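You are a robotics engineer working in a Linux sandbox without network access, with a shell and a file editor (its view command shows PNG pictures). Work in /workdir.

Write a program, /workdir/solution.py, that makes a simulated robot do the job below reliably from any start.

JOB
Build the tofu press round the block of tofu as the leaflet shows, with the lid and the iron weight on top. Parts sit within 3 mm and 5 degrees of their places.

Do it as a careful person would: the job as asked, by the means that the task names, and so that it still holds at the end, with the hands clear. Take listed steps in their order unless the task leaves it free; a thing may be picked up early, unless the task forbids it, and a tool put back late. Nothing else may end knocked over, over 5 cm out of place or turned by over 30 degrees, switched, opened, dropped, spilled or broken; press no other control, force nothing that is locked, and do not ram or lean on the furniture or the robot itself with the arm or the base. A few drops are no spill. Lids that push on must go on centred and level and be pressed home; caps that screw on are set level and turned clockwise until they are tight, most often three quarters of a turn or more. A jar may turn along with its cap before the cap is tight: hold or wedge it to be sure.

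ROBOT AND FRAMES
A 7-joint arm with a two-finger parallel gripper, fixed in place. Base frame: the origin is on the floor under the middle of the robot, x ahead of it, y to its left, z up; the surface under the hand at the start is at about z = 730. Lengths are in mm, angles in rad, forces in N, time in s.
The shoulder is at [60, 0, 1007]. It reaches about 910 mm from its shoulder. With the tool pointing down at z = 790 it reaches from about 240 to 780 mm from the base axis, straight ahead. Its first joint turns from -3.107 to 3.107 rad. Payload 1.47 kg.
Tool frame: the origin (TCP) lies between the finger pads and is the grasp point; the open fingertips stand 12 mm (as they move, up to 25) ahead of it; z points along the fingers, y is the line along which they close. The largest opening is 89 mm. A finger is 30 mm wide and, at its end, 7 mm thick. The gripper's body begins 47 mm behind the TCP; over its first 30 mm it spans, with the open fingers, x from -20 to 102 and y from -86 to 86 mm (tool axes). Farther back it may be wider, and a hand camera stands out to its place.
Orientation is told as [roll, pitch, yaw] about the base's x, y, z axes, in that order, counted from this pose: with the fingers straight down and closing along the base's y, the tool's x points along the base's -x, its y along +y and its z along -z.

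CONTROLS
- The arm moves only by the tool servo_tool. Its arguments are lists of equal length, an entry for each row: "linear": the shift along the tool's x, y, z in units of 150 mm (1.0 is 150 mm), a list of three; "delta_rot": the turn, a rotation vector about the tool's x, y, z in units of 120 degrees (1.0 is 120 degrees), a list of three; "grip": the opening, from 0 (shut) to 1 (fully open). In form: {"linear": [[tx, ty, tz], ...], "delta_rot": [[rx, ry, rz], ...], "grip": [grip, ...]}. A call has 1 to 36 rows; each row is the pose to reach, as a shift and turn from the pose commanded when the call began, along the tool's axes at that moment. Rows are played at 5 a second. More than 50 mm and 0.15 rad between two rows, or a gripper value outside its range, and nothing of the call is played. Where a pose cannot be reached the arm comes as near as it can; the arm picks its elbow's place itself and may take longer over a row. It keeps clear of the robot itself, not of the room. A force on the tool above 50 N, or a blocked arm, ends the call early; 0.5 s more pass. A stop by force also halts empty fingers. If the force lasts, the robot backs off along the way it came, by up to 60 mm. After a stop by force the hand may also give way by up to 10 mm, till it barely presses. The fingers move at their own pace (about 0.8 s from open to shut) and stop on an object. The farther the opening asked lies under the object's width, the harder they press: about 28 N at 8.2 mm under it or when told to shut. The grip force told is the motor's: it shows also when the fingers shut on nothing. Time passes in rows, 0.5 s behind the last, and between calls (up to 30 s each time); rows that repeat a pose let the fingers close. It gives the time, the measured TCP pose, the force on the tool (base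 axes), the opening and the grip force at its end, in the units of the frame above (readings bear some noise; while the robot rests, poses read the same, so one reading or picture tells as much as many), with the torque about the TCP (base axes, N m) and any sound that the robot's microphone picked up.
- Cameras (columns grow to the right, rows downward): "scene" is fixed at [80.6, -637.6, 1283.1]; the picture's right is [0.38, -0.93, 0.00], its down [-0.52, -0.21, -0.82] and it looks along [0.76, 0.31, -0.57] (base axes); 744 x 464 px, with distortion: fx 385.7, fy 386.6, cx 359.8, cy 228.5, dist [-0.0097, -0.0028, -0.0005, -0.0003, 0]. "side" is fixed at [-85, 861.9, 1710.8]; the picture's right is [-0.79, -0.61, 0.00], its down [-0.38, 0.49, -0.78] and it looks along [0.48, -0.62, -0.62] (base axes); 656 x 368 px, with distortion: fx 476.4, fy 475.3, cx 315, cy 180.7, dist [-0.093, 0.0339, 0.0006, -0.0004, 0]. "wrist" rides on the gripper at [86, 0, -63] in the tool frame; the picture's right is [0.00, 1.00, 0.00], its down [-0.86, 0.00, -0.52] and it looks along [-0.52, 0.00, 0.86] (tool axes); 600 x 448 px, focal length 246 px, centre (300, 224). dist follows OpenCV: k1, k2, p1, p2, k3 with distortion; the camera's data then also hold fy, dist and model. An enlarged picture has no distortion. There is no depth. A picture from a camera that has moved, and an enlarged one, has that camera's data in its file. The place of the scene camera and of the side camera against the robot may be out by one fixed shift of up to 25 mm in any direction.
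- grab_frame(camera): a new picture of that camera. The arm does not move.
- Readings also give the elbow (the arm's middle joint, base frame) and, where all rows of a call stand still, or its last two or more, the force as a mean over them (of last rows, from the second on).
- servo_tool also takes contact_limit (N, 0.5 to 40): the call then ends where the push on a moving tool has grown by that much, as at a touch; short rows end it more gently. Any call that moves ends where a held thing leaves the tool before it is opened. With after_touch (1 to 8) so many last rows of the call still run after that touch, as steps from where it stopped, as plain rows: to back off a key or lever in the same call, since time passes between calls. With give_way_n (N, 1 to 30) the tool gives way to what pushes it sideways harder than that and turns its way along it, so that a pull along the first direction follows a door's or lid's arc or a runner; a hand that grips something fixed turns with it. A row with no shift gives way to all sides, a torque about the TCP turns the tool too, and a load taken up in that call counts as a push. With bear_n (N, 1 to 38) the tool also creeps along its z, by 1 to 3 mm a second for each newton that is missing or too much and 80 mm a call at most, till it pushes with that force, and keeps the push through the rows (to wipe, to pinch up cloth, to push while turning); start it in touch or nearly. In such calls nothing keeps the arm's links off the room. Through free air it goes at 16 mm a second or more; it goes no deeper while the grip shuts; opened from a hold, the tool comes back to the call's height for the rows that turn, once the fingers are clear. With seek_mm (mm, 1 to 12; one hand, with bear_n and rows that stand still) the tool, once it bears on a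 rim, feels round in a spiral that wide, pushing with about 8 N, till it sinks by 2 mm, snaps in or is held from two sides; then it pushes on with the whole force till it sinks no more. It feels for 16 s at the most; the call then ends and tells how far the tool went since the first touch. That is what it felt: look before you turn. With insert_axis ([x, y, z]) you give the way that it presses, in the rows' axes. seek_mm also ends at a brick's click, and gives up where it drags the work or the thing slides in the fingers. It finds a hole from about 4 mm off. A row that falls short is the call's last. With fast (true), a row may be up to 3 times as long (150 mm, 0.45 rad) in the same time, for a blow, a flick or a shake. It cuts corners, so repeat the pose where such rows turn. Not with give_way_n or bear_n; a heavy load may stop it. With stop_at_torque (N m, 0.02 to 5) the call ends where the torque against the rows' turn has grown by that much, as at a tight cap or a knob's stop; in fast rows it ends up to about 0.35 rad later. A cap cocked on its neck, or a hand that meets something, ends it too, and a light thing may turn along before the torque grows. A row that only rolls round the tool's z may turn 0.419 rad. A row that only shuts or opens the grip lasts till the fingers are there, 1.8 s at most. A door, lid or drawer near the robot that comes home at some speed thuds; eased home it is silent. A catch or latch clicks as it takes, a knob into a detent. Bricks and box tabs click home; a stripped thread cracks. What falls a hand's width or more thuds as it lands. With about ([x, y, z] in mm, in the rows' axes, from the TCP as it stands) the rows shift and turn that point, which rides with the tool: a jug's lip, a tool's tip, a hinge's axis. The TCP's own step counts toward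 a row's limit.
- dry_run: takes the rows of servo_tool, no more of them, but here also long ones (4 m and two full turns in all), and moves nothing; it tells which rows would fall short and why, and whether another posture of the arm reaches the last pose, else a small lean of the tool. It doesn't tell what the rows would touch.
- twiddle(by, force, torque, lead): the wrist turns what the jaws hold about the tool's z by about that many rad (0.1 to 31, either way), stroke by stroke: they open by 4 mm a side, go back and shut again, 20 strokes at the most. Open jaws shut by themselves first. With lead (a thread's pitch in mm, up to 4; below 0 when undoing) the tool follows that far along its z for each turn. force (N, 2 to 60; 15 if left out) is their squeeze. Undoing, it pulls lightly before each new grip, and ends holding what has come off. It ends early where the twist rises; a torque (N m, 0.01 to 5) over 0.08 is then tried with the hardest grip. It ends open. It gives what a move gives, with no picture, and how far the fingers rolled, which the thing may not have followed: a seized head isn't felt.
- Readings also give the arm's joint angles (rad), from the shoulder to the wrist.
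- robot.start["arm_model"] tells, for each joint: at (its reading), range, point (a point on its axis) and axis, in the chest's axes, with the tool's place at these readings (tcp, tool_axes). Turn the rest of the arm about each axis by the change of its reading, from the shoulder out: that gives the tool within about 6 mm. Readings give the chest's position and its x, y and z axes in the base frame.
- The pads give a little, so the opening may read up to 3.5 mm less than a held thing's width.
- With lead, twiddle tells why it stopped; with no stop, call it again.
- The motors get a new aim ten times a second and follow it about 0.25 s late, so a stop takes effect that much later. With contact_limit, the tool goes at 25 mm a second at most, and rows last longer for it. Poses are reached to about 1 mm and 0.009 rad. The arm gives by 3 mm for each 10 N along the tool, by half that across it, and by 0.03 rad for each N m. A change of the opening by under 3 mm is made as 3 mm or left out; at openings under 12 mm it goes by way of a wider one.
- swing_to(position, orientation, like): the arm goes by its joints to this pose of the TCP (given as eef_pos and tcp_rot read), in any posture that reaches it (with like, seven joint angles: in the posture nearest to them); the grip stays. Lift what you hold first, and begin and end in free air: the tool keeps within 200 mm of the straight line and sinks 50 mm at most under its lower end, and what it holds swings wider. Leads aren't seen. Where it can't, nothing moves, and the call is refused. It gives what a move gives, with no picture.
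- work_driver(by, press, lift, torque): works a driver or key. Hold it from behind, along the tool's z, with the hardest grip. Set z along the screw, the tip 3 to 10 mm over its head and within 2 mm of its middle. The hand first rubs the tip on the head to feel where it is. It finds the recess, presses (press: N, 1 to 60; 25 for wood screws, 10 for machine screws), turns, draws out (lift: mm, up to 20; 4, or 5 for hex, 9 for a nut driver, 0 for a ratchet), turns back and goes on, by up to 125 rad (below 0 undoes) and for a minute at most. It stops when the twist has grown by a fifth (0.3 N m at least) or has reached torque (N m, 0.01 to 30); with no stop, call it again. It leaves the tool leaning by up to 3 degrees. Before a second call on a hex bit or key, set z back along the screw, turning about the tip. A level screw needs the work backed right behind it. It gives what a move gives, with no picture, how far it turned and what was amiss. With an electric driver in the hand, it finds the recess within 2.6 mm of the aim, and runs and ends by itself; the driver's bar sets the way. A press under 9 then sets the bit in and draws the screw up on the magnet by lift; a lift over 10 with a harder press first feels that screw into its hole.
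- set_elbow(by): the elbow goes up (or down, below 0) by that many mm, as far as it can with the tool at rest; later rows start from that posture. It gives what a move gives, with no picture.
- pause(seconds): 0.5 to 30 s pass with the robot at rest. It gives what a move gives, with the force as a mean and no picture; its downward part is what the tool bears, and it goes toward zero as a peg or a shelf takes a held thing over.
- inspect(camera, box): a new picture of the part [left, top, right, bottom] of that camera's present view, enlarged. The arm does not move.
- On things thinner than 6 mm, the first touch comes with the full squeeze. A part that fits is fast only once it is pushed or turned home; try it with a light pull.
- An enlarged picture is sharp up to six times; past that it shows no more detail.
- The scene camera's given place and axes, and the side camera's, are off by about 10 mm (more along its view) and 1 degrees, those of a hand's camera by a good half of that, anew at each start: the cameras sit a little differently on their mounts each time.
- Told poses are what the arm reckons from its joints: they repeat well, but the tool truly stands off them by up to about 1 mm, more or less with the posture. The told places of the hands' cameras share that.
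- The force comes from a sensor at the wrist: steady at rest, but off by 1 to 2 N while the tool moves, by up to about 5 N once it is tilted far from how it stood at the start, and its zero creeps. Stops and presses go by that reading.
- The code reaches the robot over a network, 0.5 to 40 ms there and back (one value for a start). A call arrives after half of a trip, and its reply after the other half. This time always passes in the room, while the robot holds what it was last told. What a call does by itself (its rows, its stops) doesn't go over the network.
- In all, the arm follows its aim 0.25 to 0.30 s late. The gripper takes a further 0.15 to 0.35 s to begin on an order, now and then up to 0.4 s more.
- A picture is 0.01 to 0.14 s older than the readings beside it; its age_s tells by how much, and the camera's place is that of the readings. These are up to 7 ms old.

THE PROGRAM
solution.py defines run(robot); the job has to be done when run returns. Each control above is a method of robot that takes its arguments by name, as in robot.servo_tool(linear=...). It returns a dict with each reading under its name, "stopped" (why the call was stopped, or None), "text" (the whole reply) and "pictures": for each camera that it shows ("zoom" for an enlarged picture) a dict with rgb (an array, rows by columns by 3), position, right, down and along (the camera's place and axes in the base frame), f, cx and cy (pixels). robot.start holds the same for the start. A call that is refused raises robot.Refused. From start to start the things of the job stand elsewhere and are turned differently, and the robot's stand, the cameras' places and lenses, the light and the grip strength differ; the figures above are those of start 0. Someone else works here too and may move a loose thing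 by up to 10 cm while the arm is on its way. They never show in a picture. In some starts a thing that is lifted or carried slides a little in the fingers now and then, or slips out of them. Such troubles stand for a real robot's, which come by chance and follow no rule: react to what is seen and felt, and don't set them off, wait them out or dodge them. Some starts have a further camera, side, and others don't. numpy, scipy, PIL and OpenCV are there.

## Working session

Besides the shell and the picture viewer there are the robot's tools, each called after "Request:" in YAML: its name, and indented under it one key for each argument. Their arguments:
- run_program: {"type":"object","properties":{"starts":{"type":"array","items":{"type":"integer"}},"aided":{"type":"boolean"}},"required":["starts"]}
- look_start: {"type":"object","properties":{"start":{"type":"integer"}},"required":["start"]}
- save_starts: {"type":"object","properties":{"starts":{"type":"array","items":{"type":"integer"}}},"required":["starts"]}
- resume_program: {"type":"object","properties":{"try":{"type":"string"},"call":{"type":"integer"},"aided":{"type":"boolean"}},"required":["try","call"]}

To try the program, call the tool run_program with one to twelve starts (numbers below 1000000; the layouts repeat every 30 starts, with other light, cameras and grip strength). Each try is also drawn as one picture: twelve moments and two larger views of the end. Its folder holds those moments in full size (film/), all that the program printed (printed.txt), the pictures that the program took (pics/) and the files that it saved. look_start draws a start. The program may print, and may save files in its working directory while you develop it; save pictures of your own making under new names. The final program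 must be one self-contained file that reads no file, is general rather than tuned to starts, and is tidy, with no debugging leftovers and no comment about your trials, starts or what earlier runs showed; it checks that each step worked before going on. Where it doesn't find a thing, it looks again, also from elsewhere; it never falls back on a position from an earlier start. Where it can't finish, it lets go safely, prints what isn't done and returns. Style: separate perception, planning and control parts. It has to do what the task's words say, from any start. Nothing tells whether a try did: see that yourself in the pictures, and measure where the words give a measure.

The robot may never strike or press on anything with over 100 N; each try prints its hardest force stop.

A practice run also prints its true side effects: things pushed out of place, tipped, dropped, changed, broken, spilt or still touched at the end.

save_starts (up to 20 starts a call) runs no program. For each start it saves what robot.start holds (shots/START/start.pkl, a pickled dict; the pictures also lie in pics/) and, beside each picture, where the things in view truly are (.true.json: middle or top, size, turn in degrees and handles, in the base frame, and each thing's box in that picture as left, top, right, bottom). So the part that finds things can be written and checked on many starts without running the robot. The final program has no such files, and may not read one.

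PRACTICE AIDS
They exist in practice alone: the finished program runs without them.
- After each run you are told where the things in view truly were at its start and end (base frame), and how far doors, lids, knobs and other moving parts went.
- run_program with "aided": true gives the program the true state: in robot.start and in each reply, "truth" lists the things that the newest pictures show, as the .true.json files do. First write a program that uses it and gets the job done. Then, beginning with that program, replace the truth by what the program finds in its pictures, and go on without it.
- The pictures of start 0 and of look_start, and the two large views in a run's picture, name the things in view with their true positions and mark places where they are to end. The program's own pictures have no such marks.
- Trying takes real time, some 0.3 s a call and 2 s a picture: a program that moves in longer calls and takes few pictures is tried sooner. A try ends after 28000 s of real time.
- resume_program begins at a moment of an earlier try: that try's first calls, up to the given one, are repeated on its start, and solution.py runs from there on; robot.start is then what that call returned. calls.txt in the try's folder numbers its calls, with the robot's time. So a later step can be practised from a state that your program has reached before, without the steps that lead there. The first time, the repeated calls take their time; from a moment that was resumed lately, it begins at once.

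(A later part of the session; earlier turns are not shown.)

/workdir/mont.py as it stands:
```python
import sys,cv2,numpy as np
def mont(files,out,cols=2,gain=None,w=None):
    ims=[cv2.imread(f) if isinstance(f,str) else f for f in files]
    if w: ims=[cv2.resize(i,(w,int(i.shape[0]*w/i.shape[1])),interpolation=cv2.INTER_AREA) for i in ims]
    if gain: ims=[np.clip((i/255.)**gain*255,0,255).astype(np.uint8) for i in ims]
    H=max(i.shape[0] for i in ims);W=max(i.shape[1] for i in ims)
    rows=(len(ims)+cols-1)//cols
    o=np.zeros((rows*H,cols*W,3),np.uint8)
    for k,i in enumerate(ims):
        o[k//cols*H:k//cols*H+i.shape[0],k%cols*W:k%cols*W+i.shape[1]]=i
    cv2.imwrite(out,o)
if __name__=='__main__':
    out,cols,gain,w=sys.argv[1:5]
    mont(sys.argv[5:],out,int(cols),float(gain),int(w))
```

```bash
cd /workdir && cat parts/30_fit.py parts/40_find.py
```

```text
# =============================================================================
# Perception: fitting part models to the edges in hand camera pictures
# =============================================================================

NOMINAL_MOUNT = rigid(rotation(Z * deg(90)) @ rotation(X * deg(-31.13)), (86.2, 0.0, -62.5))
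FIXED = 1e-5


class View:
    """A picture of the hand camera with the tool pose that it was taken from."""

    def __init__(self, picture, opening):
        axes = np.array([picture[k] for k in ("right", "down", "along")]).T
        told = rigid(Rotation.from_matrix(axes).as_matrix(), picture["position"])
        self.tool = told @ inverse(NOMINAL_MOUNT)
        self.opening = opening
        self.f = picture["f"]
        self.centre = np.array([picture["cx"], picture["cy"]]) - 0.5
        self.rgb = np.asarray(picture["rgb"])
        self.size = np.array(self.rgb.shape[1::-1])
        self.blurs = {}

    def blurred(self, sigma):
        if sigma not in self.blurs:
            self.blurs[sigma] = cv2.GaussianBlur(self.rgb.astype(np.float32), (0, 0), sigma)
        return self.blurs[sigma]

    def project(self, mount, points):
        """Pixels and depths of points of the base frame."""
        local = carry(inverse(self.tool @ mount), points)
        depth = np.maximum(local[..., 2], 1e-3)
        return local[..., :2] / depth[..., None] * self.f + self.centre, depth

    def inside(self, pixels, margin=2):
        return np.all((pixels >= margin) & (pixels <= self.size - 1 - margin), axis=-1)

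    def colours(self, pixels, sigma):
        grid = np.clip(pixels, -10, 5000).astype(np.float32)
        return cv2.remap(self.blurred(sigma), grid[..., 0], grid[..., 1], cv2.INTER_LINEAR,
                         borderMode=cv2.BORDER_REPLICATE)


def hidden(points, eye, boxes):
    """Which points lie behind one of the boxes, as seen from the eye."""
    result = np.zeros(len(points), bool)
    for pose, half in boxes:
        local = (points - pose[:3, 3]) @ pose[:3, :3]
        ray = (eye - pose[:3, 3]) @ pose[:3, :3] - local
        ray[np.abs(ray) < 1e-9] = 1e-9
        a, b = (-half - local) / ray, (half - local) / ray
        enter, leave = np.minimum(a, b).max(1), np.maximum(a, b).min(1)
        result |= (enter < leave) & (leave > 0) & (enter < 1)
    return result


class Edges:
    """The samples of a shape that show in a view, and the picture's edges near each."""

    STEPS = 14
    CHOICES = 3

    def __init__(self, view, mount, shape, pose, blockers):
        self.view = view
        eye = (view.tool @ mount)[:3, 3]
        point, tangent, first, second, bright = (shape.samples[:, i:i + 3] for i in range(0, 15, 3))
        radius, as_outline, as_crease = shape.samples[:, 15:].T
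        sight = unit(carry(inverse(pose), eye) - point)
        facing_a, facing_b = dots(first, sight), dots(second, sight)
        outline = (facing_a > 0) != (facing_b > 0)
        crease = np.minimum(facing_a, facing_b) > 0.08
        weight = outline * as_outline + crease * as_crease
        across = unit(np.cross(tangent, sight))
        across *= np.where(dots(across, first + second) < 0, -1, 1)[:, None]
        point = point + across * radius[:, None]
        bright = bright - across * (shape.tone * (outline & ~bright.any(1)))[:, None]

        world = carry(pose, point)
        pixels, depth = view.project(mount, world)
        keep = (weight > 0) & (depth > 20) & view.inside(pixels, 4) & (np.abs(dots(tangent, sight)) < 0.97)
        boxes = shape.boxes(pose, -1.3) + finger_boxes(view.tool, view.opening, 2.0) + list(blockers)
        keep[keep] = ~hidden(world[keep], eye, boxes)

        self.points, self.weight, self.pixels = point[keep], weight[keep], pixels[keep]
        self.scale = depth[keep] / view.f
        along = unit(view.project(mount, carry(pose, (point + 0.1 * tangent)[keep]))[0] - self.pixels)
        self.along, self.normal = along, along[:, ::-1] * (1, -1)
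        lit = view.project(mount, carry(pose, (point + 0.1 * bright)[keep]))[0] - self.pixels
        self.polarity = np.sign(dots(lit, self.normal)) * bright[keep].any(1)

    def __len__(self):
        return len(self.points)

    def search(self, reach):
        """Finds the strongest picture edges within reach (mm) across each sample."""
        span = np.maximum(reach / self.scale, 4.0)
        pace = span / self.STEPS
        sigma = min((0.8, 1.3, 2.0, 3.0), key=lambda s: abs(s - np.median(pace)))
        ticks = np.arange(-self.STEPS - 1, self.STEPS + 2)
        line = self.pixels[:, None] + self.normal[:, None] * (pace[:, None] * ticks)[..., None]
        side = self.along[:, None] * 2.0 * sigma
        profile = sum(self.view.colours(line + side * k, sigma) for k in (-1, 0, 1)) / 3
        slope = np.gradient(profile, axis=1) * (2.5 * np.hypot(sigma, 0.7) / pace)[:, None, None]
        contrast = np.linalg.norm(slope, axis=2) / (np.linalg.norm(profile, axis=2).mean(1, keepdims=True) + 25)
        wrong_way = slope[..., 0] * self.polarity[:, None] < 0
        contrast = np.where(wrong_way, 0.15 * contrast, contrast)
        before, here, after = contrast[:, :-2], contrast[:, 1:-1], contrast[:, 2:]
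        peak = (here > before) & (here >= after) & self.view.inside(line[:, 1:-1])
        nudge = 0.5 * (before - after) / np.minimum(before - 2 * here + after, -1e-9)
        best = np.argsort(-here * peak, axis=1)[:, :self.CHOICES]
        strength = np.take_along_axis(here * peak, best, 1)
        self.offsets = np.take_along_axis(ticks[1:-1] + np.clip(nudge, -1, 1), best, 1) * pace[:, None]
        self.trust = strength ** 2 / (strength ** 2 + 0.06 ** 2) * np.sqrt(strength / (strength[:, :1] + 1e-9))

    def misses(self, mount, pose, tolerance):
        """For each sample, the distance (mm) to its likeliest edge and how well that fits."""
        moved = dots(self.view.project(mount, carry(pose, self.points))[0] - self.pixels, self.normal)
        miss = (self.offsets - moved[:, None]) * self.scale[:, None]
        spread = np.maximum(tolerance, 0.8 * self.scale)[:, None]
        support = self.trust / (1 + (miss / spread) ** 2) ** 2
        best = np.argmax(support, axis=1)[:, None]
        return np.take_along_axis(miss, best, 1)[:, 0], np.take_along_axis(support, best, 1)[:, 0]

    def jacobian(self, mount, pose):
        """How the samples move across their edges (mm) with the part's and the mount's twist."""
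        relative = inverse(self.view.tool @ mount) @ pose
        local = carry(relative, self.points)
        push = np.c_[self.normal, -dots(self.normal, local[:, :2]) / local[:, 2]]
        own = push @ relative[:3, :3]
        return np.c_[own, np.cross(self.points, own), -push, -np.cross(local, push)]


class Fit:
    """A fitted pose. Its score is the share of the visible edges that were found."""

    def __init__(self, pose, mount, score, seen):
        self.pose, self.mount, self.score, self.seen = pose, mount, score, seen


def fit_shape(shape, guess, views, mount, freedom, blockers=(), reaches=(6, 3, 1.5, 1.5),
              mount_freedom=(FIXED,) * 6, anchor=None):
    """Refines a pose, and the camera mount if that is free, until model and pictures agree.

    Freedoms are the standard deviations of the twists about the anchor (or the guess).
    """
    stiffness = 1 / np.r_[freedom, mount_freedom] ** 2
    anchor = guess if anchor is None else anchor
    pose, first_mount, found = guess, mount, []
    for reach in reaches:
        found = [e for e in (Edges(v, mount, shape, pose, blockers) for v in views) if len(e) >= 6]
        if not found:
            return Fit(guess, first_mount, 0.0, 0.0)
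        for edges in found:
            edges.search(reach)
        for tolerance in (0.7 * reach, 0.45 * reach, 0.3 * reach):
            strain = np.r_[untwist(inverse(anchor) @ pose), untwist(inverse(first_mount) @ mount)]
            normal, pull = np.diag(stiffness), -stiffness * strain
            for edges in found:
                miss, support = edges.misses(mount, pose, tolerance)
                noise = 0.2 ** 2 + (0.4 * edges.scale) ** 2 + (0.15 * tolerance) ** 2
                jacobian = edges.jacobian(mount, pose)
                weighted = jacobian.T * (0.25 * edges.weight * support / noise)
                normal += weighted @ jacobian
                pull += weighted @ miss
            step = np.linalg.solve(normal, pull)
            pose, mount = pose @ twist(step[:6]), mount @ twist(step[6:])
    seen = sum(e.weight.sum() for e in found)
    score = sum(e.weight @ e.misses(mount, pose, 1.2)[1] for e in found) / seen
    return Fit(pose, mount, score, seen)


# =============================================================================
# Perception: searching the table for a part
# =============================================================================

WORK_AREA = ((220.0, 1000.0), (-620.0, 660.0))


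class TableMap:
    """Edge directions of several views, laid onto level planes over the table."""

    CELL = 2.5
    DIRECTIONS = 24

    def __init__(self, views, mount, area=WORK_AREA):
        self.views, self.mount = views, mount
        self.xs, self.ys = (np.arange(low, high, self.CELL) for low, high in area)
        self.planes = {}

    def plane(self, z):
        """For each direction, how clearly the views show an edge that is brighter that way."""
        z = round(z)
        if z not in self.planes:
            grid = np.stack(np.meshgrid(self.xs, self.ys, [z], indexing="ij"), -1)[:, :, 0]
            total = np.zeros((self.DIRECTIONS,) + grid.shape[:2], np.float32)
            count = np.full(grid.shape[:2], 0.5, np.float32)
            for view in self.views:
                self.add_view(view, grid, total, count)
            self.planes[z] = total / count
        return self.planes[z]

    def add_view(self, view, grid, total, count):
        pixels, depth = view.project(self.mount, grid)
        eye = (view.tool @ self.mount)[:3, 3]
        steep = unit(eye - grid)[..., 2]
        valid = view.inside(pixels, 3) & (depth > 40) & (steep > 0.45)
        coarse = grid[::4, ::4]
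        covered = hidden(coarse.reshape(-1, 3), eye, finger_boxes(view.tool, view.opening, 3.0))
        valid &= ~np.kron(covered.reshape(coarse.shape[:2]), np.ones((4, 4), bool))[:len(self.xs), :len(self.ys)]
        if not valid.any():
            return
        sigma = 0.8 if np.median(depth[valid]) / view.f > 0.4 * self.CELL else 2.0
        image = np.log(view.colours(pixels, sigma) + 15)
        dx, dy = (cv2.Sobel(image, cv2.CV_32F, j, 1 - j, scale=0.25) for j in (0, 1))
        power = np.sum(dx ** 2 + dy ** 2, axis=2)
        weight = (valid * steep ** 2).astype(np.float32)
        strength = power / (power + 0.15 ** 2)
        angle = np.arctan2(dy @ np.float32([1, 0.3, 0]), dx @ np.float32([1, 0.3, 0]))
        bins = np.round(angle * self.DIRECTIONS / (2 * np.pi)).astype(int) % self.DIRECTIONS
        layers = np.zeros_like(total)
        np.put_along_axis(layers, bins[None], (strength * valid)[None], 0)
        layers = np.maximum(layers, 0.8 * np.maximum(np.roll(layers, 1, 0), np.roll(layers, -1, 0)))
        for layer, sums in zip(layers, total):
            sums += cv2.GaussianBlur(cv2.dilate(layer, np.ones((2, 2))), (0, 0), 0.8) * weight
        count += weight

    def candidates(self, shape, rest, heights, sweep, count):
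        """The best few poses of a shape that lies like `rest`, turned by up to `sweep`.

        Its level edges at the given heights (in its own frame) are matched.
        """
        point = carry(rest, shape.samples[:, :3])
        tangent, first, second, bright = (shape.samples[:, i:i + 3] @ rest[:3, :3].T for i in range(3, 15, 3))
        radius = shape.samples[:, 15]
        outward = unit((first + second) * (1, 1, 0))
        point = point + (outward + Z) * radius[:, None] * 0.8
        polar = bright.any(1) | bool(shape.tone)
        bright = np.where(bright.any(1)[:, None], bright, -outward * (shape.tone or 1))
        nearest = np.argmin(np.abs(point[:, 2:] - rest[2, 3] - np.array(heights)), axis=1)
        z = rest[2, 3] + np.array(heights)[nearest]
        usable = (np.abs(point[:, 2] - z) < 3) & (np.maximum(first[:, 2], second[:, 2]) > 0.5)
        usable &= np.hypot(bright[:, 0], bright[:, 1]) > 0.5
        cells = np.round(np.c_[point[:, :2] / 8, bright[:, :2]])[usable]
        chosen = np.flatnonzero(usable)[np.unique(cells, axis=0, return_index=True)[1]]

        extent = np.hypot(point[chosen, 0], point[chosen, 1]).max()
        pad = int(extent / self.CELL) + 2
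        planes = {h: np.pad(self.plane(h), ((0, 0), (pad, pad), (pad, pad))) for h in set(z[chosen])}
        best = np.zeros((len(self.xs), len(self.ys)), np.float32)
        best_yaw = np.zeros_like(best)
        for yaw in np.linspace(0, sweep, max(1, int(sweep * extent / 5)), endpoint=False):
            spin = rotation(Z * yaw)
            steps = np.round(point[chosen] @ spin.T / self.CELL).astype(int) + pad
            facing = (np.arctan2(bright[chosen, 1], bright[chosen, 0]) + yaw) * self.DIRECTIONS / (2 * np.pi)
            score = np.zeros_like(best)
            for (i, j, _), k, n in zip(steps, np.round(facing).astype(int), chosen):
                for flip in (0,) if polar[n] else (0, self.DIRECTIONS // 2):
                    score += planes[z[n]][(k + flip) % self.DIRECTIONS, i:i + len(self.xs), j:j + len(self.ys)]
            best_yaw[score > best] = yaw
            best = np.maximum(best, score)
        peaks = np.argwhere((best == ndimage.maximum_filter(best, 13)) & (best > 0))
        peaks = sorted(map(tuple, peaks), key=lambda p: -best[p])[:count]
        return [(best[i, j] / len(chosen), level(self.xs[i], self.ys[j], 0, best_yaw[i, j]) @ rest) for i, j in peaks]


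def surface_colour(points, views, mount, blockers=()):
    """The median colour at some points: log brightness, redness and blueness."""
    seen = []
    for view in views:
        pixels, depth = view.project(mount, points)
        boxes = finger_boxes(view.tool, view.opening, 3.0) + list(blockers)
        free = view.inside(pixels) & (depth > 20) & ~hidden(points, (view.tool @ mount)[:3, 3], boxes)
        if free.any():
            seen.append(view.colours(pixels[None, free], 0.8)[0])
    if not seen:
        return None
    red, green, blue = np.log(np.vstack(seen) + 4).T
    return np.median([green, red - green, blue - green], axis=1)
```

```bash
cd /workdir && cat parts/45_scene.py parts/50_kin.py
```

```text
# =============================================================================
# Perception: what is where
# =============================================================================

ON_TABLE = (12, 12, 1.0, FIXED, FIXED, 0.15)
LOOSE = (12, 12, 8, 0.1, 0.1, 0.15)
WIDE_REACHES = (10, 6, 3, 1.5, 1.5)


class Part:
    """A part of the press: where it is, and the places on the slab that it may take."""

    def __init__(self, shape, places):
        self.shape, self.places = shape, places
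        self.name = shape.name
        self.pose = None
        self.place = None


def looks_right(shape, colour):
    """Whether a colour, taken against the slab's grey, can be that of the part."""
    bright, red, blue = colour
    if shape is RING:
        return bright < -0.5
    if shape is TOFU:
        return bright > 0.45 and red < 0.12 or bright > -0.4 and -0.03 < red < 0.11 and -0.23 < blue < -0.035
    return bright > -0.9 and red > 0.0 and red - blue > 0.2


def face_points(shape, pose):
    """Points spread over the part's upper face."""
    up = np.argmax(np.abs(pose[2, :3]))
    spread = [np.linspace(-0.33, 0.33, 4) if k != up else [0.5 * np.sign(pose[2, up])] for k in range(3)]
    return carry(pose, np.array(list(itertools.product(*spread))) * shape.size - Z * shape.size[2] / 2)


class Scene:
    def __init__(self):
        self.mount = NOMINAL_MOUNT
        self.table = TABLE_Z
        self.slab = self.rack = self.leaflet = self.grey = None
        self.survey = []
        wall, lid = LONG.size[2] - GROOVE_DEPTH, TOFU_HEIGHT + LID_THICKNESS
        self.tofu = Part(TOFU, [shift(z=TOFU_HEIGHT)])
        grooves = [shift(0, s * GROOVE_Y, wall) for s in (-1, 1)]
        slots = [level(s * SLOT_X, 0, wall, deg(90)) for s in (-1, 1)]
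        self.boards = [Part(LONG, grooves), Part(LONG, grooves), Part(SHORT, slots), Part(SHORT, slots)]
        self.lid = Part(LID, [shift(z=lid)])
        self.ring = Part(RING, [shift(z=lid + RING_HEIGHT)])
        self.parts = [self.tofu, *self.boards, self.lid, self.ring]

    def placed(self):
        return [part for part in self.parts if part.place is not None]

    def free_places(self, part):
        taken = [other.place for other in self.placed()]
        return [place for place in part.places if not any(place is t for t in taken)]

    def set_slab(self, pose):
        """The parts that are built in move with the slab."""
        for part in self.placed():
            part.pose = pose @ inverse(self.slab) @ part.pose
        self.slab = pose

    def boxes(self, without=(), grow=0.0):
        """Everything known that stands on the table."""
        things = [(SLAB, self.slab), (RACK, self.rack)] + [(p.shape, p.pose) for p in self.parts if p not in without]
        boxes = [b for shape, pose in things if pose is not None and shape not in without
                 for b in shape.boxes(pose, grow)]
        if self.leaflet is not None:
            sheet = self.leaflet @ rigid(np.c_[X, np.cross(LEAFLET_UP, X), LEAFLET_UP])
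            boxes.append((sheet @ shift(0, 20, 150), np.array([210, 22, 150]) + grow))
        return boxes

    def track(self, part, views, freedom=LOOSE, reaches=WIDE_REACHES):
        """Fits a part near where it was last seen."""
        return fit_shape(part.shape, part.pose, views, self.mount, freedom, self.boxes([part], 1.5), reaches)

    def track_slab(self, views, freedom=ON_TABLE, reaches=WIDE_REACHES):
        return fit_shape(SLAB, self.slab, views, self.mount, freedom, self.boxes([SLAB], 2.0), reaches)

    def search(self, table_map, shape, rest, heights, sweep, freedom=ON_TABLE, without=(), count=5):
        """Fits of the likeliest places of a shape, the best first."""
        blockers = self.boxes([shape, *without], 1.5)
        fits = []
        for _, guess in table_map.candidates(shape, shift(z=self.table) @ rest, heights, sweep, count):
            fit = fit_shape(shape, guess, table_map.views, self.mount, freedom, blockers, (8, 4, 2))
            if fit.seen > 15:
                fits.append(fit)
        return sorted(fits, key=lambda fit: -fit.score)

    def find_slab(self, views):
        fits = self.search(TableMap(views, self.mount), SLAB, shift(z=SLAB_HEIGHT), [0], np.pi,
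                           (12, 12, 12, 0.02, 0.02, 0.15), self.placed(), count=3)
        if not fits or fits[0].score < 0.38 or fits[0].seen < 100:
            return False
        self.set_slab(level(*fits[0].pose[:3, 3], yaw_of(fits[0].pose)))
        return True

    def calibrate(self, views):
        """Finds how the hand camera sits on its mount, and the table's height, from views of the slab."""
        guess = level(*self.slab[:2, 3], TABLE_Z + SLAB_HEIGHT, yaw_of(self.slab))
        fit = fit_shape(SLAB, guess, views, NOMINAL_MOUNT, (20, 20, 5, FIXED, FIXED, 0.1), (),
                        (24, 18, 12, 8, 5, 3, 1.5, 1.5), (5, 5, 5, 0.01, 0.01, 0.01))
        if fit.score < 0.55:
            return False
        self.slab, self.mount, self.table = fit.pose, fit.mount, fit.pose[2, 3] - SLAB_HEIGHT
        middle = np.array([(x, y, 0) for x in range(-45, 46, 15) for y in (-18, -8, 8, 18)])
        self.grey = surface_colour(carry(self.slab, middle), views, self.mount)
        return True

    def find_leaflet(self, table_map):
        fits = self.search(table_map, LEAFLET, np.eye(4), [2], 2 * np.pi, count=3)
        if fits and fits[0].score > 0.4:
            self.leaflet = fits[0].pose
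        return self.leaflet is not None

    def find_rack(self, table_map):
        fits = self.search(table_map, FULL_RACK, shift(z=RACK.size[2]), [58, 66], 2 * np.pi,
                           without=[RACK, *self.boards], count=3)
        if not fits or fits[0].score < 0.5:
            return False
        self.rack = fits[0].pose
        for board, (_, place) in zip(self.boards, RACK_PLACES[::-1]):
            board.pose = self.rack @ place
        return True

    def find_part(self, part, table_map):
        shape = part.shape
        lift = 4 if shape is TOFU else 0
        fits = self.search(table_map, shape, shift(z=shape.size[2] + lift), [0], 0 if shape is RING else np.pi,
                           LOOSE if shape is TOFU else ON_TABLE, [part], count=8)
        for fit in fits:
            colour = surface_colour(face_points(shape, fit.pose), table_map.views, self.mount, self.boxes([part]))
            if fit.score > 0.42 and colour is not None and looks_right(shape, colour - self.grey):
                part.pose = fit.pose
                return True
        return False

    def is_bare(self, points):
        """Whether the survey shows nothing but the green table top at these points."""
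        for point in points:
            colour = surface_colour(point[None], self.survey, self.mount, self.boxes(grow=3))
            if colour is None or max((colour - self.grey)[1:]) > -0.06:
                return False
        return True


# =============================================================================
# Planning: reach, paths and view points
# =============================================================================

MAX_WRIST_TURN = 2.7


class Kinematics:
    """What the arm can reach with its elbow up, from the arm model of the start."""

    def __init__(self, start):
        model = start["arm_model"]
        points, axes = np.array(model["point"]), np.array(model["axis"])
        self.shoulder = points[1] + start["chest position"]
        self.upper = np.linalg.norm(points[3] - points[1])
        self.fore = np.linalg.norm(points[5] - points[3])
        to_tcp = np.array(model["tcp"]) - points[5]
        self.hand = to_tcp @ axes[6]
        self.offset = np.linalg.norm(to_tcp - self.hand * axes[6])

    def wrist(self, tool):
        """The wrist's centre from the shoulder, and the outward direction across the tool."""
        flange = tool[:3, 3] - self.hand * tool[:3, 2] - self.shoulder
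        outward = unit(flange - (flange @ tool[:3, 2]) * tool[:3, 2])
        return flange - self.offset * outward, outward

    def spare_reach(self, tool):
        stretch = np.linalg.norm(self.wrist(tool)[0])
        return min(self.upper + self.fore - stretch, stretch - 200.0)

    def wrist_turn(self, tool):
        """The last joint's angle: 0 with the hand camera on the far side."""
        outward = self.wrist(tool)[1]
        return np.arctan2(np.cross(outward, tool[:3, 0]) @ tool[:3, 2], outward @ tool[:3, 0])

    def reaches(self, tool, margin=4.0):
        return self.spare_reach(tool) >= margin and abs(self.wrist_turn(tool)) <= MAX_WRIST_TURN

    def posture(self, tool):
        """Rough joint angles of the plain, elbow-up posture."""
        centre = self.wrist(tool)[0]
        return [float(np.arctan2(centre[1], centre[0])), 0.0, 0.0, 1.8, 0.0, 1.4, float(self.wrist_turn(tool))]

    def path(self, start, end, step=30.0, held=np.eye(4)):
        """Poses from start to end, turning the way round that the last joint allows.

        The frame `held`, fixed to the tool, goes straight and only turns about
        the vertical, apart from the difference between its two tilts.
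        """
        a, b = start @ held, end @ held
        relative = Rotation.from_matrix(b[:3, :3] @ a[:3, :3].T)
        quaternion = relative.as_quat()
        yaw = wrap(2 * np.arctan2(quaternion[2], quaternion[3]))
        lean = rotvec(rotation(-Z * yaw) @ relative.as_matrix())
        azimuth = wrap(np.arctan2(end[1, 3], end[0, 3]) - np.arctan2(start[1, 3], start[0, 3]))
        wanted = azimuth - (self.wrist_turn(end) - self.wrist_turn(start))
        if abs(wanted - yaw) > np.pi + 0.5:
            yaw += 2 * np.pi * np.sign(wanted - yaw)
        angle = np.hypot(yaw, np.linalg.norm(lean))
        travel = np.linalg.norm(b[:3, 3] - a[:3, 3]) + angle * np.linalg.norm(held[:3, 3])
        count = int(max(travel / step, angle / 0.11)) + 3
        shares = np.cumsum(np.minimum(np.minimum(np.arange(count), np.arange(count)[::-1]) + 1.0, 2.0))
        back = inverse(held)
        return [rigid(rotation(Z * yaw * s) @ rotation(lean * s) @ a[:3, :3], a[:3, 3] + s * (b - a)[:3, 3]) @ back
                for s in shares / shares[-1]]


def tool_pose(place, yaw, pitch=0.0):
    """Fingers down, turned by yaw; a positive pitch swings the camera's view toward straight down."""
    return rigid(rotation(Z * yaw) @ TOOL_DOWN @ rotation(Y * pitch), place)


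def view_pose(point, yaw, pitch, distance, off_axis=0.25):
    """The tool pose that shows a point in the part of the picture that the fingers leave free."""
    pose = tool_pose(NONE, yaw, pitch)
    seen = carry(NOMINAL_MOUNT, distance * np.array([0, -np.sin(off_axis), np.cos(off_axis)]))
    pose[:3, 3] = point - pose[:3, :3] @ seen
    return pose
```

```bash
cd /workdir && cat parts/60_plan.py parts/70_arm.py dev/rec.py dev/lib.py dev/survey.py
```

```text
# =============================================================================
# Planning: clearance, routes and grasps
# =============================================================================


def box_points(low, high, spacing):
    """Points on the faces of a box."""
    axes = [np.linspace(a, b, int(np.ceil((b - a) / spacing)) + 1) for a, b in zip(low, high)]
    grid = np.stack(np.meshgrid(*axes), -1).reshape(-1, 3)
    return grid[np.any(np.isclose(grid, low) | np.isclose(grid, high), axis=1)]


def solid_points(boxes, spacing):
    return np.vstack([carry(pose, box_points(-half, half, spacing)) for pose, half in boxes])


HAND_BODY = np.vstack([box_points((-20, -86, -77), (20, 86, -47), 18), box_points((20, -45, -90), (105, 45, -47), 18),
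                       box_points((-55, -60, -170), (60, 60, -77), 25), box_points((-50, -50, -300), (50, 50, -170), 35)])


def hand_points(opening):
    return np.vstack([solid_points(finger_boxes(np.eye(4), opening), 10), HAND_BODY])


def clearance(points, boxes, table):
    """The least distance of the points from the boxes and the table; below zero where they collide."""
    least = points[:, 2].min() - table
    low, high = points.min(0), points.max(0)
    for pose, half in boxes:
        if np.linalg.norm(np.clip(pose[:3, 3], low, high) - pose[:3, 3]) - np.linalg.norm(half) < least:
            beyond = np.abs((points - pose[:3, 3]) @ pose[:3, :3]) - half
            least = min(least, (np.linalg.norm(np.maximum(beyond, 0), axis=1) + np.minimum(beyond.max(1), 0)).min())
    return least


class Handling:
    """How a kind of part is gripped and put in."""

    def __init__(self, width, opening, squeeze, top, depth, offsets, spins, max_pitch, entry, push, in_hand):
        self.width, self.opening, self.squeeze = width, opening, squeeze
        self.top, self.depth, self.offsets, self.spins, self.max_pitch = top, depth, offsets, spins, max_pitch
        self.entry, self.push, self.in_hand = entry, push, in_hand


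TWO_WAYS, ALL_ROUND = deg([0, 180]), deg(np.arange(0, 360, 15))
BOARD_IN_HAND = (6, 0.7, 4, 0.006, 0.08, 0.006)
HANDLING = {
    TOFU: Handling(56, FULL_OPENING, 3.0, 0, 34, (0, -10, 10), TWO_WAYS, 35, 0, 3.0, (6, 1, 5, 0.03, 0.1, 0.02)),
    LONG: Handling(9, 30, 9.0, 0, 17, (0, -15, 15, -30, 30), TWO_WAYS, 40, GROOVE_DEPTH, 10.0, BOARD_IN_HAND),
    SHORT: Handling(9, 30, 9.0, 0, 17, (0,), TWO_WAYS, 40, 70, 10.0, BOARD_IN_HAND),
    LID: Handling(18, 50, 18.0, PEG_HEIGHT, 32, (0,), ALL_ROUND, 25, 22, 3.5, (4, 4, 5, 0.05, 0.05, 0.1)),
    RING: Handling(56, FULL_OPENING, 56.0, 0, 16, (0,), ALL_ROUND, 40, PEG_HEIGHT, 4.0, (4, 4, 4, 0.05, 0.05, FIXED)),
}


def grasp_pose(handling, spin, pitch, offset):
    """The tool in the part's frame. Its lowest finger corner stays near the handling's depth."""
    tip, slope = fingertip(handling.width), abs(np.sin(pitch))
    depth = handling.depth + 4 * slope
    pad = np.array([-0.4 * 15 * np.sin(pitch), 0, tip - 0.45 * depth])
    pose = tool_pose(NONE, spin, pitch)
    pose[:3, 3] = X * offset - pose[:3, :3] @ pad
    pose[2, 3] = handling.top - depth + tip * np.cos(pitch) + 15 * slope
    return pose


def raised(pose, height):
    return shift(z=height) @ pose


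def backed(tool, distance):
    return tool @ shift(z=-distance)


class Plan:
    def __init__(self, grasp, place=None, spin=0.0):
        self.grasp, self.place, self.spin = grasp, place, spin


class Planner:
    def __init__(self, scene, kinematics):
        self.scene, self.kinematics = scene, kinematics

    def room(self, points, poses, without=()):
        cloud = np.vstack([carry(pose, points) for pose in poses])
        return clearance(cloud, self.scene.boxes(without), self.scene.table)

    def pulled_in(self, tool, margin=8.0):
        """The pose, moved toward the robot as far as its reach calls for."""
        inward = unit((self.kinematics.shoulder - tool[:3, 3]) * (1, 1, 0))
        for distance in range(0, 300, 4):
            pose = shift(*inward * distance) @ tool
            if self.kinematics.spare_reach(pose) >= margin:
                return pose
        return tool

    def route(self, start, end, opening, part=None, step=30.0):
        """A path for the hand, and the part that it holds, that is within reach and keeps clear."""
        points, held = hand_points(opening), np.eye(4)
        if part is not None:
            held = inverse(start) @ part.pose
            points = np.vstack([points, solid_points(part.shape.boxes(held), 15)])
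        needed = min(15.0, *(self.room(points, [pose], [part]) - 2 for pose in (start, end)))
        reach = min(3.0, *(self.kinematics.spare_reach(pose) - 0.5 for pose in (start, end)))
        best = None
        for rise, radius in ((None, None), (0, None), (0, 620), (40, 620), (40, 520), (100, 520), (180, 450)):
            stops = [start, end]
            if rise is not None:
                top = max(start[2, 3], end[2, 3]) + rise
                middle = [self.pulled_in(self.at_radius(raised(p, top - p[2, 3]), radius)) for p in stops]
                stops = [start, *middle, end]
            path = [pose for a, b in zip(stops, stops[1:]) if gap(a, b)[0] > 1 or b is end
                    for pose in self.kinematics.path(a, b, step, held)]
            short = max(0, reach - min(map(self.kinematics.spare_reach, path)))
            short += 100 * max(0, max(abs(self.kinematics.wrist_turn(p)) for p in path[1:]) - 2.95)
            short += max(0, needed - min(self.room(points, path[i:i + 3], [part]) for i in range(0, len(path), 3)))
            if best is None or short < best[0]:
                best = short, path
            if short == 0:
                break
        return best[1]

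    @staticmethod
    def at_radius(tool, radius):
        distance = np.hypot(*tool[:2, 3])
        if radius is None or distance <= radius:
            return tool
        return shift(*tool[:2, 3] * (radius / distance - 1)) @ tool

    def strain(self, tools, points, without):
        """The cost of a set of tool poses; infinite if one is out of reach or collides."""
        spare = min(map(self.kinematics.spare_reach, tools))
        wrist = max(abs(self.kinematics.wrist_turn(tool)) for tool in tools)
        if spare < 3 or wrist > MAX_WRIST_TURN:
            return np.inf
        room = self.room(points, tools, without)
        if room < 1.5:
            return np.inf
        return 0.6 * max(0, 18 - spare) + 8 * max(0, wrist - 2.0) + 0.8 * max(0, 15 - room) + 3 * max(0, 4 - room)

    def pick_strain(self, part, tool):
        points = hand_points(HANDLING[part.shape].opening)
        return self.strain([tool, raised(tool, 18), backed(tool, 25), backed(tool, 55)], points, [part])

    def goal(self, part, place, spin):
        return self.scene.slab @ place @ turn(Z, spin)

    def best_place(self, part, grasp):
        """The cheapest (cost, place, spin) for a part that is held like this."""
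        handling = HANDLING[part.shape]
        points = hand_points(handling.width + 12)
        spins = ALL_ROUND[::2] if part.shape is RING else TWO_WAYS
        best = np.inf, None, 0.0
        for place, spin in itertools.product(self.scene.free_places(part), spins):
            tool = self.goal(part, place, spin) @ grasp
            cost = self.strain([tool, raised(tool, handling.entry + 25)], points, [part])
            cost += 0.5 * abs(self.kinematics.wrist_turn(tool)) - 0.01 * np.hypot(*tool[:2, 3]) + 8
            if cost < best[0]:
                best = cost, place, spin
        return best

    def plan(self, part):
        """The best grasp with which the part can go straight to its place, or None."""
        handling = HANDLING[part.shape]
        options = []
        for pitch in range(-10, handling.max_pitch + 1, 5):
            for spin, offset in itertools.product(handling.spins, handling.offsets):
                grasp = grasp_pose(handling, spin, deg(pitch), offset)
                if self.kinematics.reaches(part.pose @ grasp, 3):
                    bias = 0.4 * abs(pitch) - 0.3 * min(pitch, 0) + 0.25 * abs(offset)
                    options.append((bias + 0.5 * abs(self.kinematics.wrist_turn(part.pose @ grasp)), grasp))
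        best = np.inf, None
        for cost, grasp in sorted(options, key=lambda option: option[0]):
            if cost < best[0]:
                cost += self.pick_strain(part, part.pose @ grasp)
            if cost < best[0]:
                extra, place, spin = self.best_place(part, grasp)
                if cost + extra < best[0]:
                    best = cost + extra, Plan(grasp, place, spin)
        return best[1]


# =============================================================================
# Control: the arm, the gripper and the hand camera
# =============================================================================

MAX_ROWS = 36


class Trouble(Exception):
    """A step did not work out."""


class Arm:
    def __init__(self, robot):
        self.robot = robot
        self.kinematics = Kinematics(robot.start)
        self.reading = robot.start
        self.opening = FULL_OPENING
        self.offsets = []
        self.pictured = None
        self.note(View(robot.start["pictures"]["wrist"], self.width))

    @property
    def width(self):
        return self.reading["width"]

    @property
    def force(self):
        return np.array(self.reading["ft_force"])

    @property
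    def pose(self):
        """The tool's pose, on the scale of the hand camera's told places, which are the finer ones."""
        if self.pictured is not None:
            return self.pictured
        offset, pose = np.mean(self.offsets[-12:], axis=0), self.told_pose()
        return rigid(rotation(offset[3:]) @ pose[:3, :3], pose[:3, 3] + offset[:3])

    def told_pose(self):
        turned = Rotation.from_euler("xyz", self.reading["tcp_rot"]).as_matrix()
        return rigid(turned @ TOOL_DOWN, self.reading["eef_pos"])

    def note(self, view):
        if self.pictured is None:
            told = self.told_pose()
            self.offsets.append(np.r_[(view.tool - told)[:3, 3], rotvec(view.tool[:3, :3] @ told[:3, :3].T)])
        self.pictured = view.tool
        return view

    def take(self, reading):
        self.reading, self.pictured = reading, None
        return reading["stopped"]

    def picture(self, box=None):
        if box is None:
            picture = self.robot.grab_frame(camera="wrist")["pictures"]["wrist"]
        else:
            picture = self.robot.inspect(camera="wrist", box=[int(b) for b in box])["pictures"]["zoom"]
        return self.note(View(picture, self.width))

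    def play(self, poses, openings=None, **options):
        """Plays one call of rows. Returns why it was stopped, or None."""
        here = inverse(self.pose)
        steps = np.array([untwist(here @ pose) for pose in poses])
        openings = openings or [self.opening] * len(poses)
        self.opening = openings[-1]
        return self.take(self.robot.servo_tool(
            linear=(steps[:, :3] / 150).tolist(), delta_rot=(steps[:, 3:] / deg(120)).tolist(),
            grip=[float(np.clip(o / FULL_OPENING, 0, 1)) for o in openings], **options))

    def follow(self, poses, **options):
        """Plays a path in as few calls as the limits of a call allow."""
        while poses:
            count = 1
            while count < min(len(poses), MAX_ROWS) and gap(self.pose, poses[count])[1] < 2.8:
                count += 1
            stopped = self.play(poses[:count], **options)
            if stopped:
                return stopped
            poses = poses[count:]
        return None

    def move(self, target, step=30.0, held=np.eye(4), **options):
        return self.follow(self.kinematics.path(self.pose, target, step, held), **options)

    def swing(self, target):
        angles = Rotation.from_matrix(target[:3, :3] @ TOOL_DOWN).as_euler("xyz")
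        return self.take(self.robot.swing_to(position=target[:3, 3].tolist(), orientation=angles.tolist(),
                                             like=self.kinematics.posture(target)))

    def grip(self, opening):
        return self.play([self.pose] * 2, [opening] * 2)

    def rest(self, seconds=0.5):
        return self.take(self.robot.pause(seconds=seconds))


import pickle
np.set_printoptions(precision=2,suppress=True,linewidth=200)
def show(T): return '[%.2f %.2f %.2f] yaw %.2f tilt %.2f'%(*T[:3,3],np.degrees(yaw_of(T)),np.degrees(tilt_of(T)))
class Rec:
    def __init__(s,robot):
        s.r=robot;s.start=robot.start;s.Refused=robot.Refused;s.log=[];s.truth={};s.tag='';s.n=0;s.width=robot.start['width'];s.keep(robot.start)
    def keep(s,r):
        g={}
        for t in r.get('truth') or []: g.setdefault(t['name'].split()[0],[]).append(t)
        for k,v in g.items():
            if len(v)>=len(s.truth.get(k,[])): s.truth[k]=v
        s.now=g or getattr(s,'now',{})
    def __getattr__(s,name):
        def f(**kw):
            r=getattr(s.r,name)(**kw);s.n+=1;s.keep(r);s.width=r.get('width',s.width)
            for p in (r.get('pictures') or {}).values():
                q={k:v for k,v in p.items() if k!='rgb'};q['png']=cv2.imencode('.png',p['rgb'])[1]
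                s.log.append(dict(tag=s.tag,n=s.n,pic=q,width=s.width,zoom=name=='inspect',truth=r.get('truth')))
            return r
        return f
    def save(s): pickle.dump(s.log,open('log.pkl','wb'))
def truepose(t): return level(t['centre'][0],t['centre'][1],t['foot_top_z'][1],deg(t['yaw']))
def zoombox(arm,c,rad):
    x=carry(inverse(arm.pose@NOMINAL_MOUNT),c)
    if x[2]<50: return None
    u=300+246*x[0]/x[2];v=224+246*x[1]/x[2];h=246*rad/x[2]*1.1
    if not(30<u<570 and 20<v<300): return None
    return [max(0,u-h),max(0,v-h*.9),min(600,u+h),min(448,v+h*.9)]
import glob,pickle,sys,time
for _f in sorted(glob.glob('/workdir/parts/[1-6]*.py')): exec(compile(open(_f).read(),_f,'exec'))
from mont import mont
np.set_printoptions(precision=3,suppress=True,linewidth=200)
def draw(view,mount,items,blockers=(),k=1,gam=.7):
    im=cv2.resize((255*(view.rgb[...,::-1]/255.)**gam).astype(np.uint8),None,fx=k,fy=k,interpolation=cv2.INTER_CUBIC)
    for shape,pose in items:
        e=Edges(view,mount,shape,pose,blockers)
        if len(e)<1: continue
        e.search(1.5);m,s=e.misses(mount,pose,1.2)
        for p,q in zip(e.pixels,s):
            cv2.circle(im,tuple(np.round(((p+.5)*k-.5)*16).astype(int).tolist()),16,(255,0,0) if q>.5 else (0,0,255),-1,cv2.LINE_AA,4)
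    return im
def show(T): return '[%.2f %.2f %.2f] yaw %.2f tilt %.2f'%(*T[:3,3],np.degrees(yaw_of(T)),np.degrees(tilt_of(T)))
def edge_stats(shape,pose,views,mount,blockers=()):
    """mean outward miss per straight edge group"""
    out={}
    for v in views:
        e=Edges(v,mount,shape,pose,blockers)
        if len(e)<6: continue
        e.search(2);m,s=e.misses(mount,pose,1.0);J=e.jacobian(mount,pose)[:,:3]
        for p,mm,ss,j in zip(e.points,m,s,J):
            if ss<.2: continue
            i=np.argmin(np.linalg.norm(shape.samples[:,:3]-p,axis=1));t=abs(shape.samples[i,3:6]);q=abs(shape.samples[i,:3])
            if max(t)>.99999 and shape is not RING and np.hypot(*q[:2])>12:
                ax=int(np.argmax(t));key=tuple('*' if a==ax else round(float(q[a]),1) for a in range(3));d=np.sign(p)*(np.arange(3)!=ax)*[1,1,0]
            else: key=('r',round(float(np.hypot(*q[:2])),1),round(float(q[2]),1) if t[2]<.5 else '*');d=p*[1,1,0]
            out.setdefault(key,[]).append(mm*np.sign(j@d))
    for k,v in sorted(out.items(),key=str): print('   ',k,len(v),'%.2f +- %.2f'%(np.median(v),np.std(v)))
def load(run):
    L=pickle.load(open(glob.glob(f'/workdir/runs/{run}/log.pkl')[-1],'rb'))
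    for l in L:
        l['pic']['rgb']=cv2.imdecode(l['pic'].pop('png'),1);l['view']=View(l['pic'],l['width'])
    return L
def truths(L):
    T={}
    for l in L:
        g={}
        for t in l['truth'] or []: g.setdefault(t['name'].split()[0],[]).append(t)
        for k,v in g.items():
            if len(v)>len(T.get(k,[])): T[k]=v
    return T
def truepose(t): return level(t['centre'][0],t['centre'][1],t['foot_top_z'][1],deg(t['yaw']))
def print(*a): pass
def run(robot):
    robot=Rec(robot);arm=Arm(robot);k=arm.kinematics;print(k.__dict__)
    try:
        up=arm.pose.copy();up[2,3]=1100;arm.opening=14;arm.move(up)
        first=True
        for y,yaw in ((-30,90),(-330,90),(-250,270),(30,270),(330,270),(250,90)):
            T=tool_pose((540,y,1100),deg(yaw))
            print(arm.swing(T) if first else arm.move(T,40),untwist(inverse(T)@arm.pose),arm.reading['joint angles'],round(k.wrist_turn(T),2));first=False
            robot.tag='survey';arm.picture()
            c=truepose(robot.truth['grooved'][0])[:3,3];b=zoombox(arm,c,125)
            robot.tag='slab'
            if b: arm.picture(b)
        for yaw,pitch in ((90,-25),(180,0),(270,-25),(270,30)):
            T=view_pose(c,deg(yaw),deg(pitch),290)
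            print(arm.move(T,40),untwist(inverse(T)@arm.pose),arm.reading['joint angles'],round(k.wrist_turn(T),2),k.spare_reach(T))
            arm.picture(zoombox(arm,c,125))
    finally: robot.save()
```

View /workdir/start0/pics/000_scene.png

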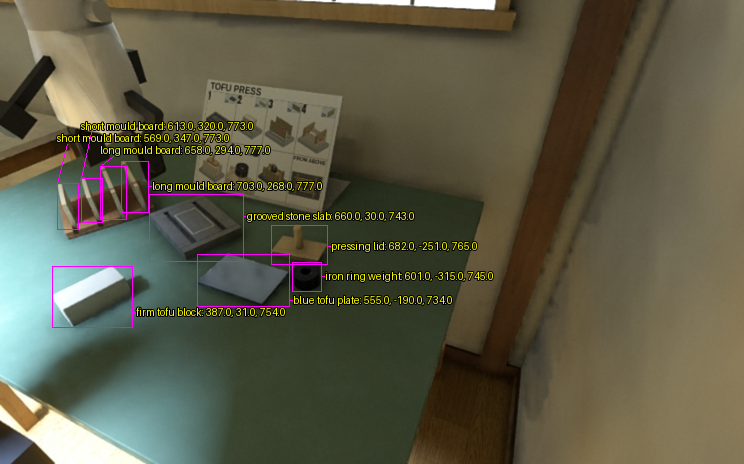

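```bash
cd /workdir && ls runs runs/005_start0 runs/005_start0/pics | head -70; cat shots/0/*.true.json 2>/dev/null | head -c 3000; ls shots/0 shots/0/pics; cat dev/t9.py; cat mont.py
```

```text
runs:
002_start0
003_start9
004_start17
004_start8
005_start0
005_start1
005_start10
005_start12
005_start13
005_start18
005_start3
005_start4
005_start5
005_start7

runs/005_start0:
calls.txt
film
film.png
log.pkl
pics
printed.txt
solution.py

runs/005_start0/pics:
000_scene.json
000_scene.png
000_side.json
000_side.png
000_wrist.json
000_wrist.png
003_wrist.json
003_wrist.png
004_zoom.json
004_zoom.png
007_wrist.json
007_wrist.png
008_zoom.json
008_zoom.png
012_wrist.json
012_wrist.png
014_wrist.json
014_wrist.png
015_zoom.json
015_zoom.png
018_wrist.json
018_wrist.png
019_zoom.json
019_zoom.png
023_wrist.json
023_wrist.png
025_zoom.json
025_zoom.png
028_zoom.json
028_zoom.png
030_zoom.json
030_zoom.png
033_zoom.json
033_zoom.png
shots/0:
pics
start.pkl

shots/0/pics:
000_scene.json
000_scene.png
000_scene.true.json
000_side.json
000_side.png
000_side.true.json
000_wrist.json
000_wrist.png
000_wrist.true.json
exec(open('/workdir/dev/lib.py').read())
import json
for i in range(20):
    s=pickle.load(open(f'shots/{i}/start.pkl','rb'));T={}
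    for f in glob.glob(f'shots/{i}/pics/*.true.json'):
        for t in json.load(open(f))['things']: T.setdefault(t['name'].split()[0],{})[tuple(t['centre'])]=t
    T={k:list(v.values()) for k,v in T.items()}
    sc=Scene();k=Kinematics(s);pl=Planner(sc,k)
    sc.slab=truepose(T['grooved'][0]);c=np.mean([t['centre'] for t in T['long']+T['short']],0);sc.rack=level(c[0],c[1],750,deg(T['long'][0]['yaw']))
    for b,(_,p) in zip(sc.boards,RACK_PLACES[::-1]): b.pose=sc.rack@p
    sc.tofu.pose=truepose(T['firm'][0]);sc.tofu.pose[2,3]=T['firm'][0]['centre'][2]+24;sc.lid.pose=truepose(T['pressing'][0])@shift(z=-58);sc.ring.pose=truepose(T['iron'][0])
    sc.leaflet=level(830,30,730,deg(-90))
    o='';t0=time.time()
    for p in [sc.tofu,sc.boards[1],sc.boards[0],sc.boards[3],sc.boards[2],sc.lid,sc.ring]:
        P=pl.plan(p)
        if P is None: o+=' %s NONE |'%p.name[:5];P=Plan(None,sc.free_places(p)[0],0)
        else:
            g=P.grasp;o+=' %s p%.0f x%.0f r%.0f w%.1f,%.1f |'%(p.name[:5],np.degrees(np.arcsin(g[2,0])),g[0,3],k.spare_reach(p.pose@g),k.wrist_turn(p.pose@g),k.wrist_turn(pl.goal(p,P.place,P.spin)@g))
        p.place=P.place;p.pose=pl.goal(p,P.place,P.spin)
    print(i,o,round(time.time()-t0,1))
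import sys,cv2,numpy as np
def mont(files,out,cols=2,gain=None,w=None):
    ims=[cv2.imread(f) if isinstance(f,str) else f for f in files]
    if w: ims=[cv2.resize(i,(w,int(i.shape[0]*w/i.shape[1])),interpolation=cv2.INTER_AREA) for i in ims]
    if gain: ims=[np.clip((i/255.)**gain*255,0,255).astype(np.uint8) for i in ims]
    H=max(i.shape[0] for i in ims);W=max(i.shape[1] for i in ims)
    rows=(len(ims)+cols-1)//cols
    o=np.zeros((rows*H,cols*W,3),np.uint8)
    for k,i in enumerate(ims):
        o[k//cols*H:k//cols*H+i.shape[0],k%cols*W:k%cols*W+i.shape[1]]=i
    cv2.imwrite(out,o)
if __name__=='__main__':
    out,cols,gain,w=sys.argv[1:5]
    mont(sys.argv[5:],out,int(cols),float(gain),int(w))
```

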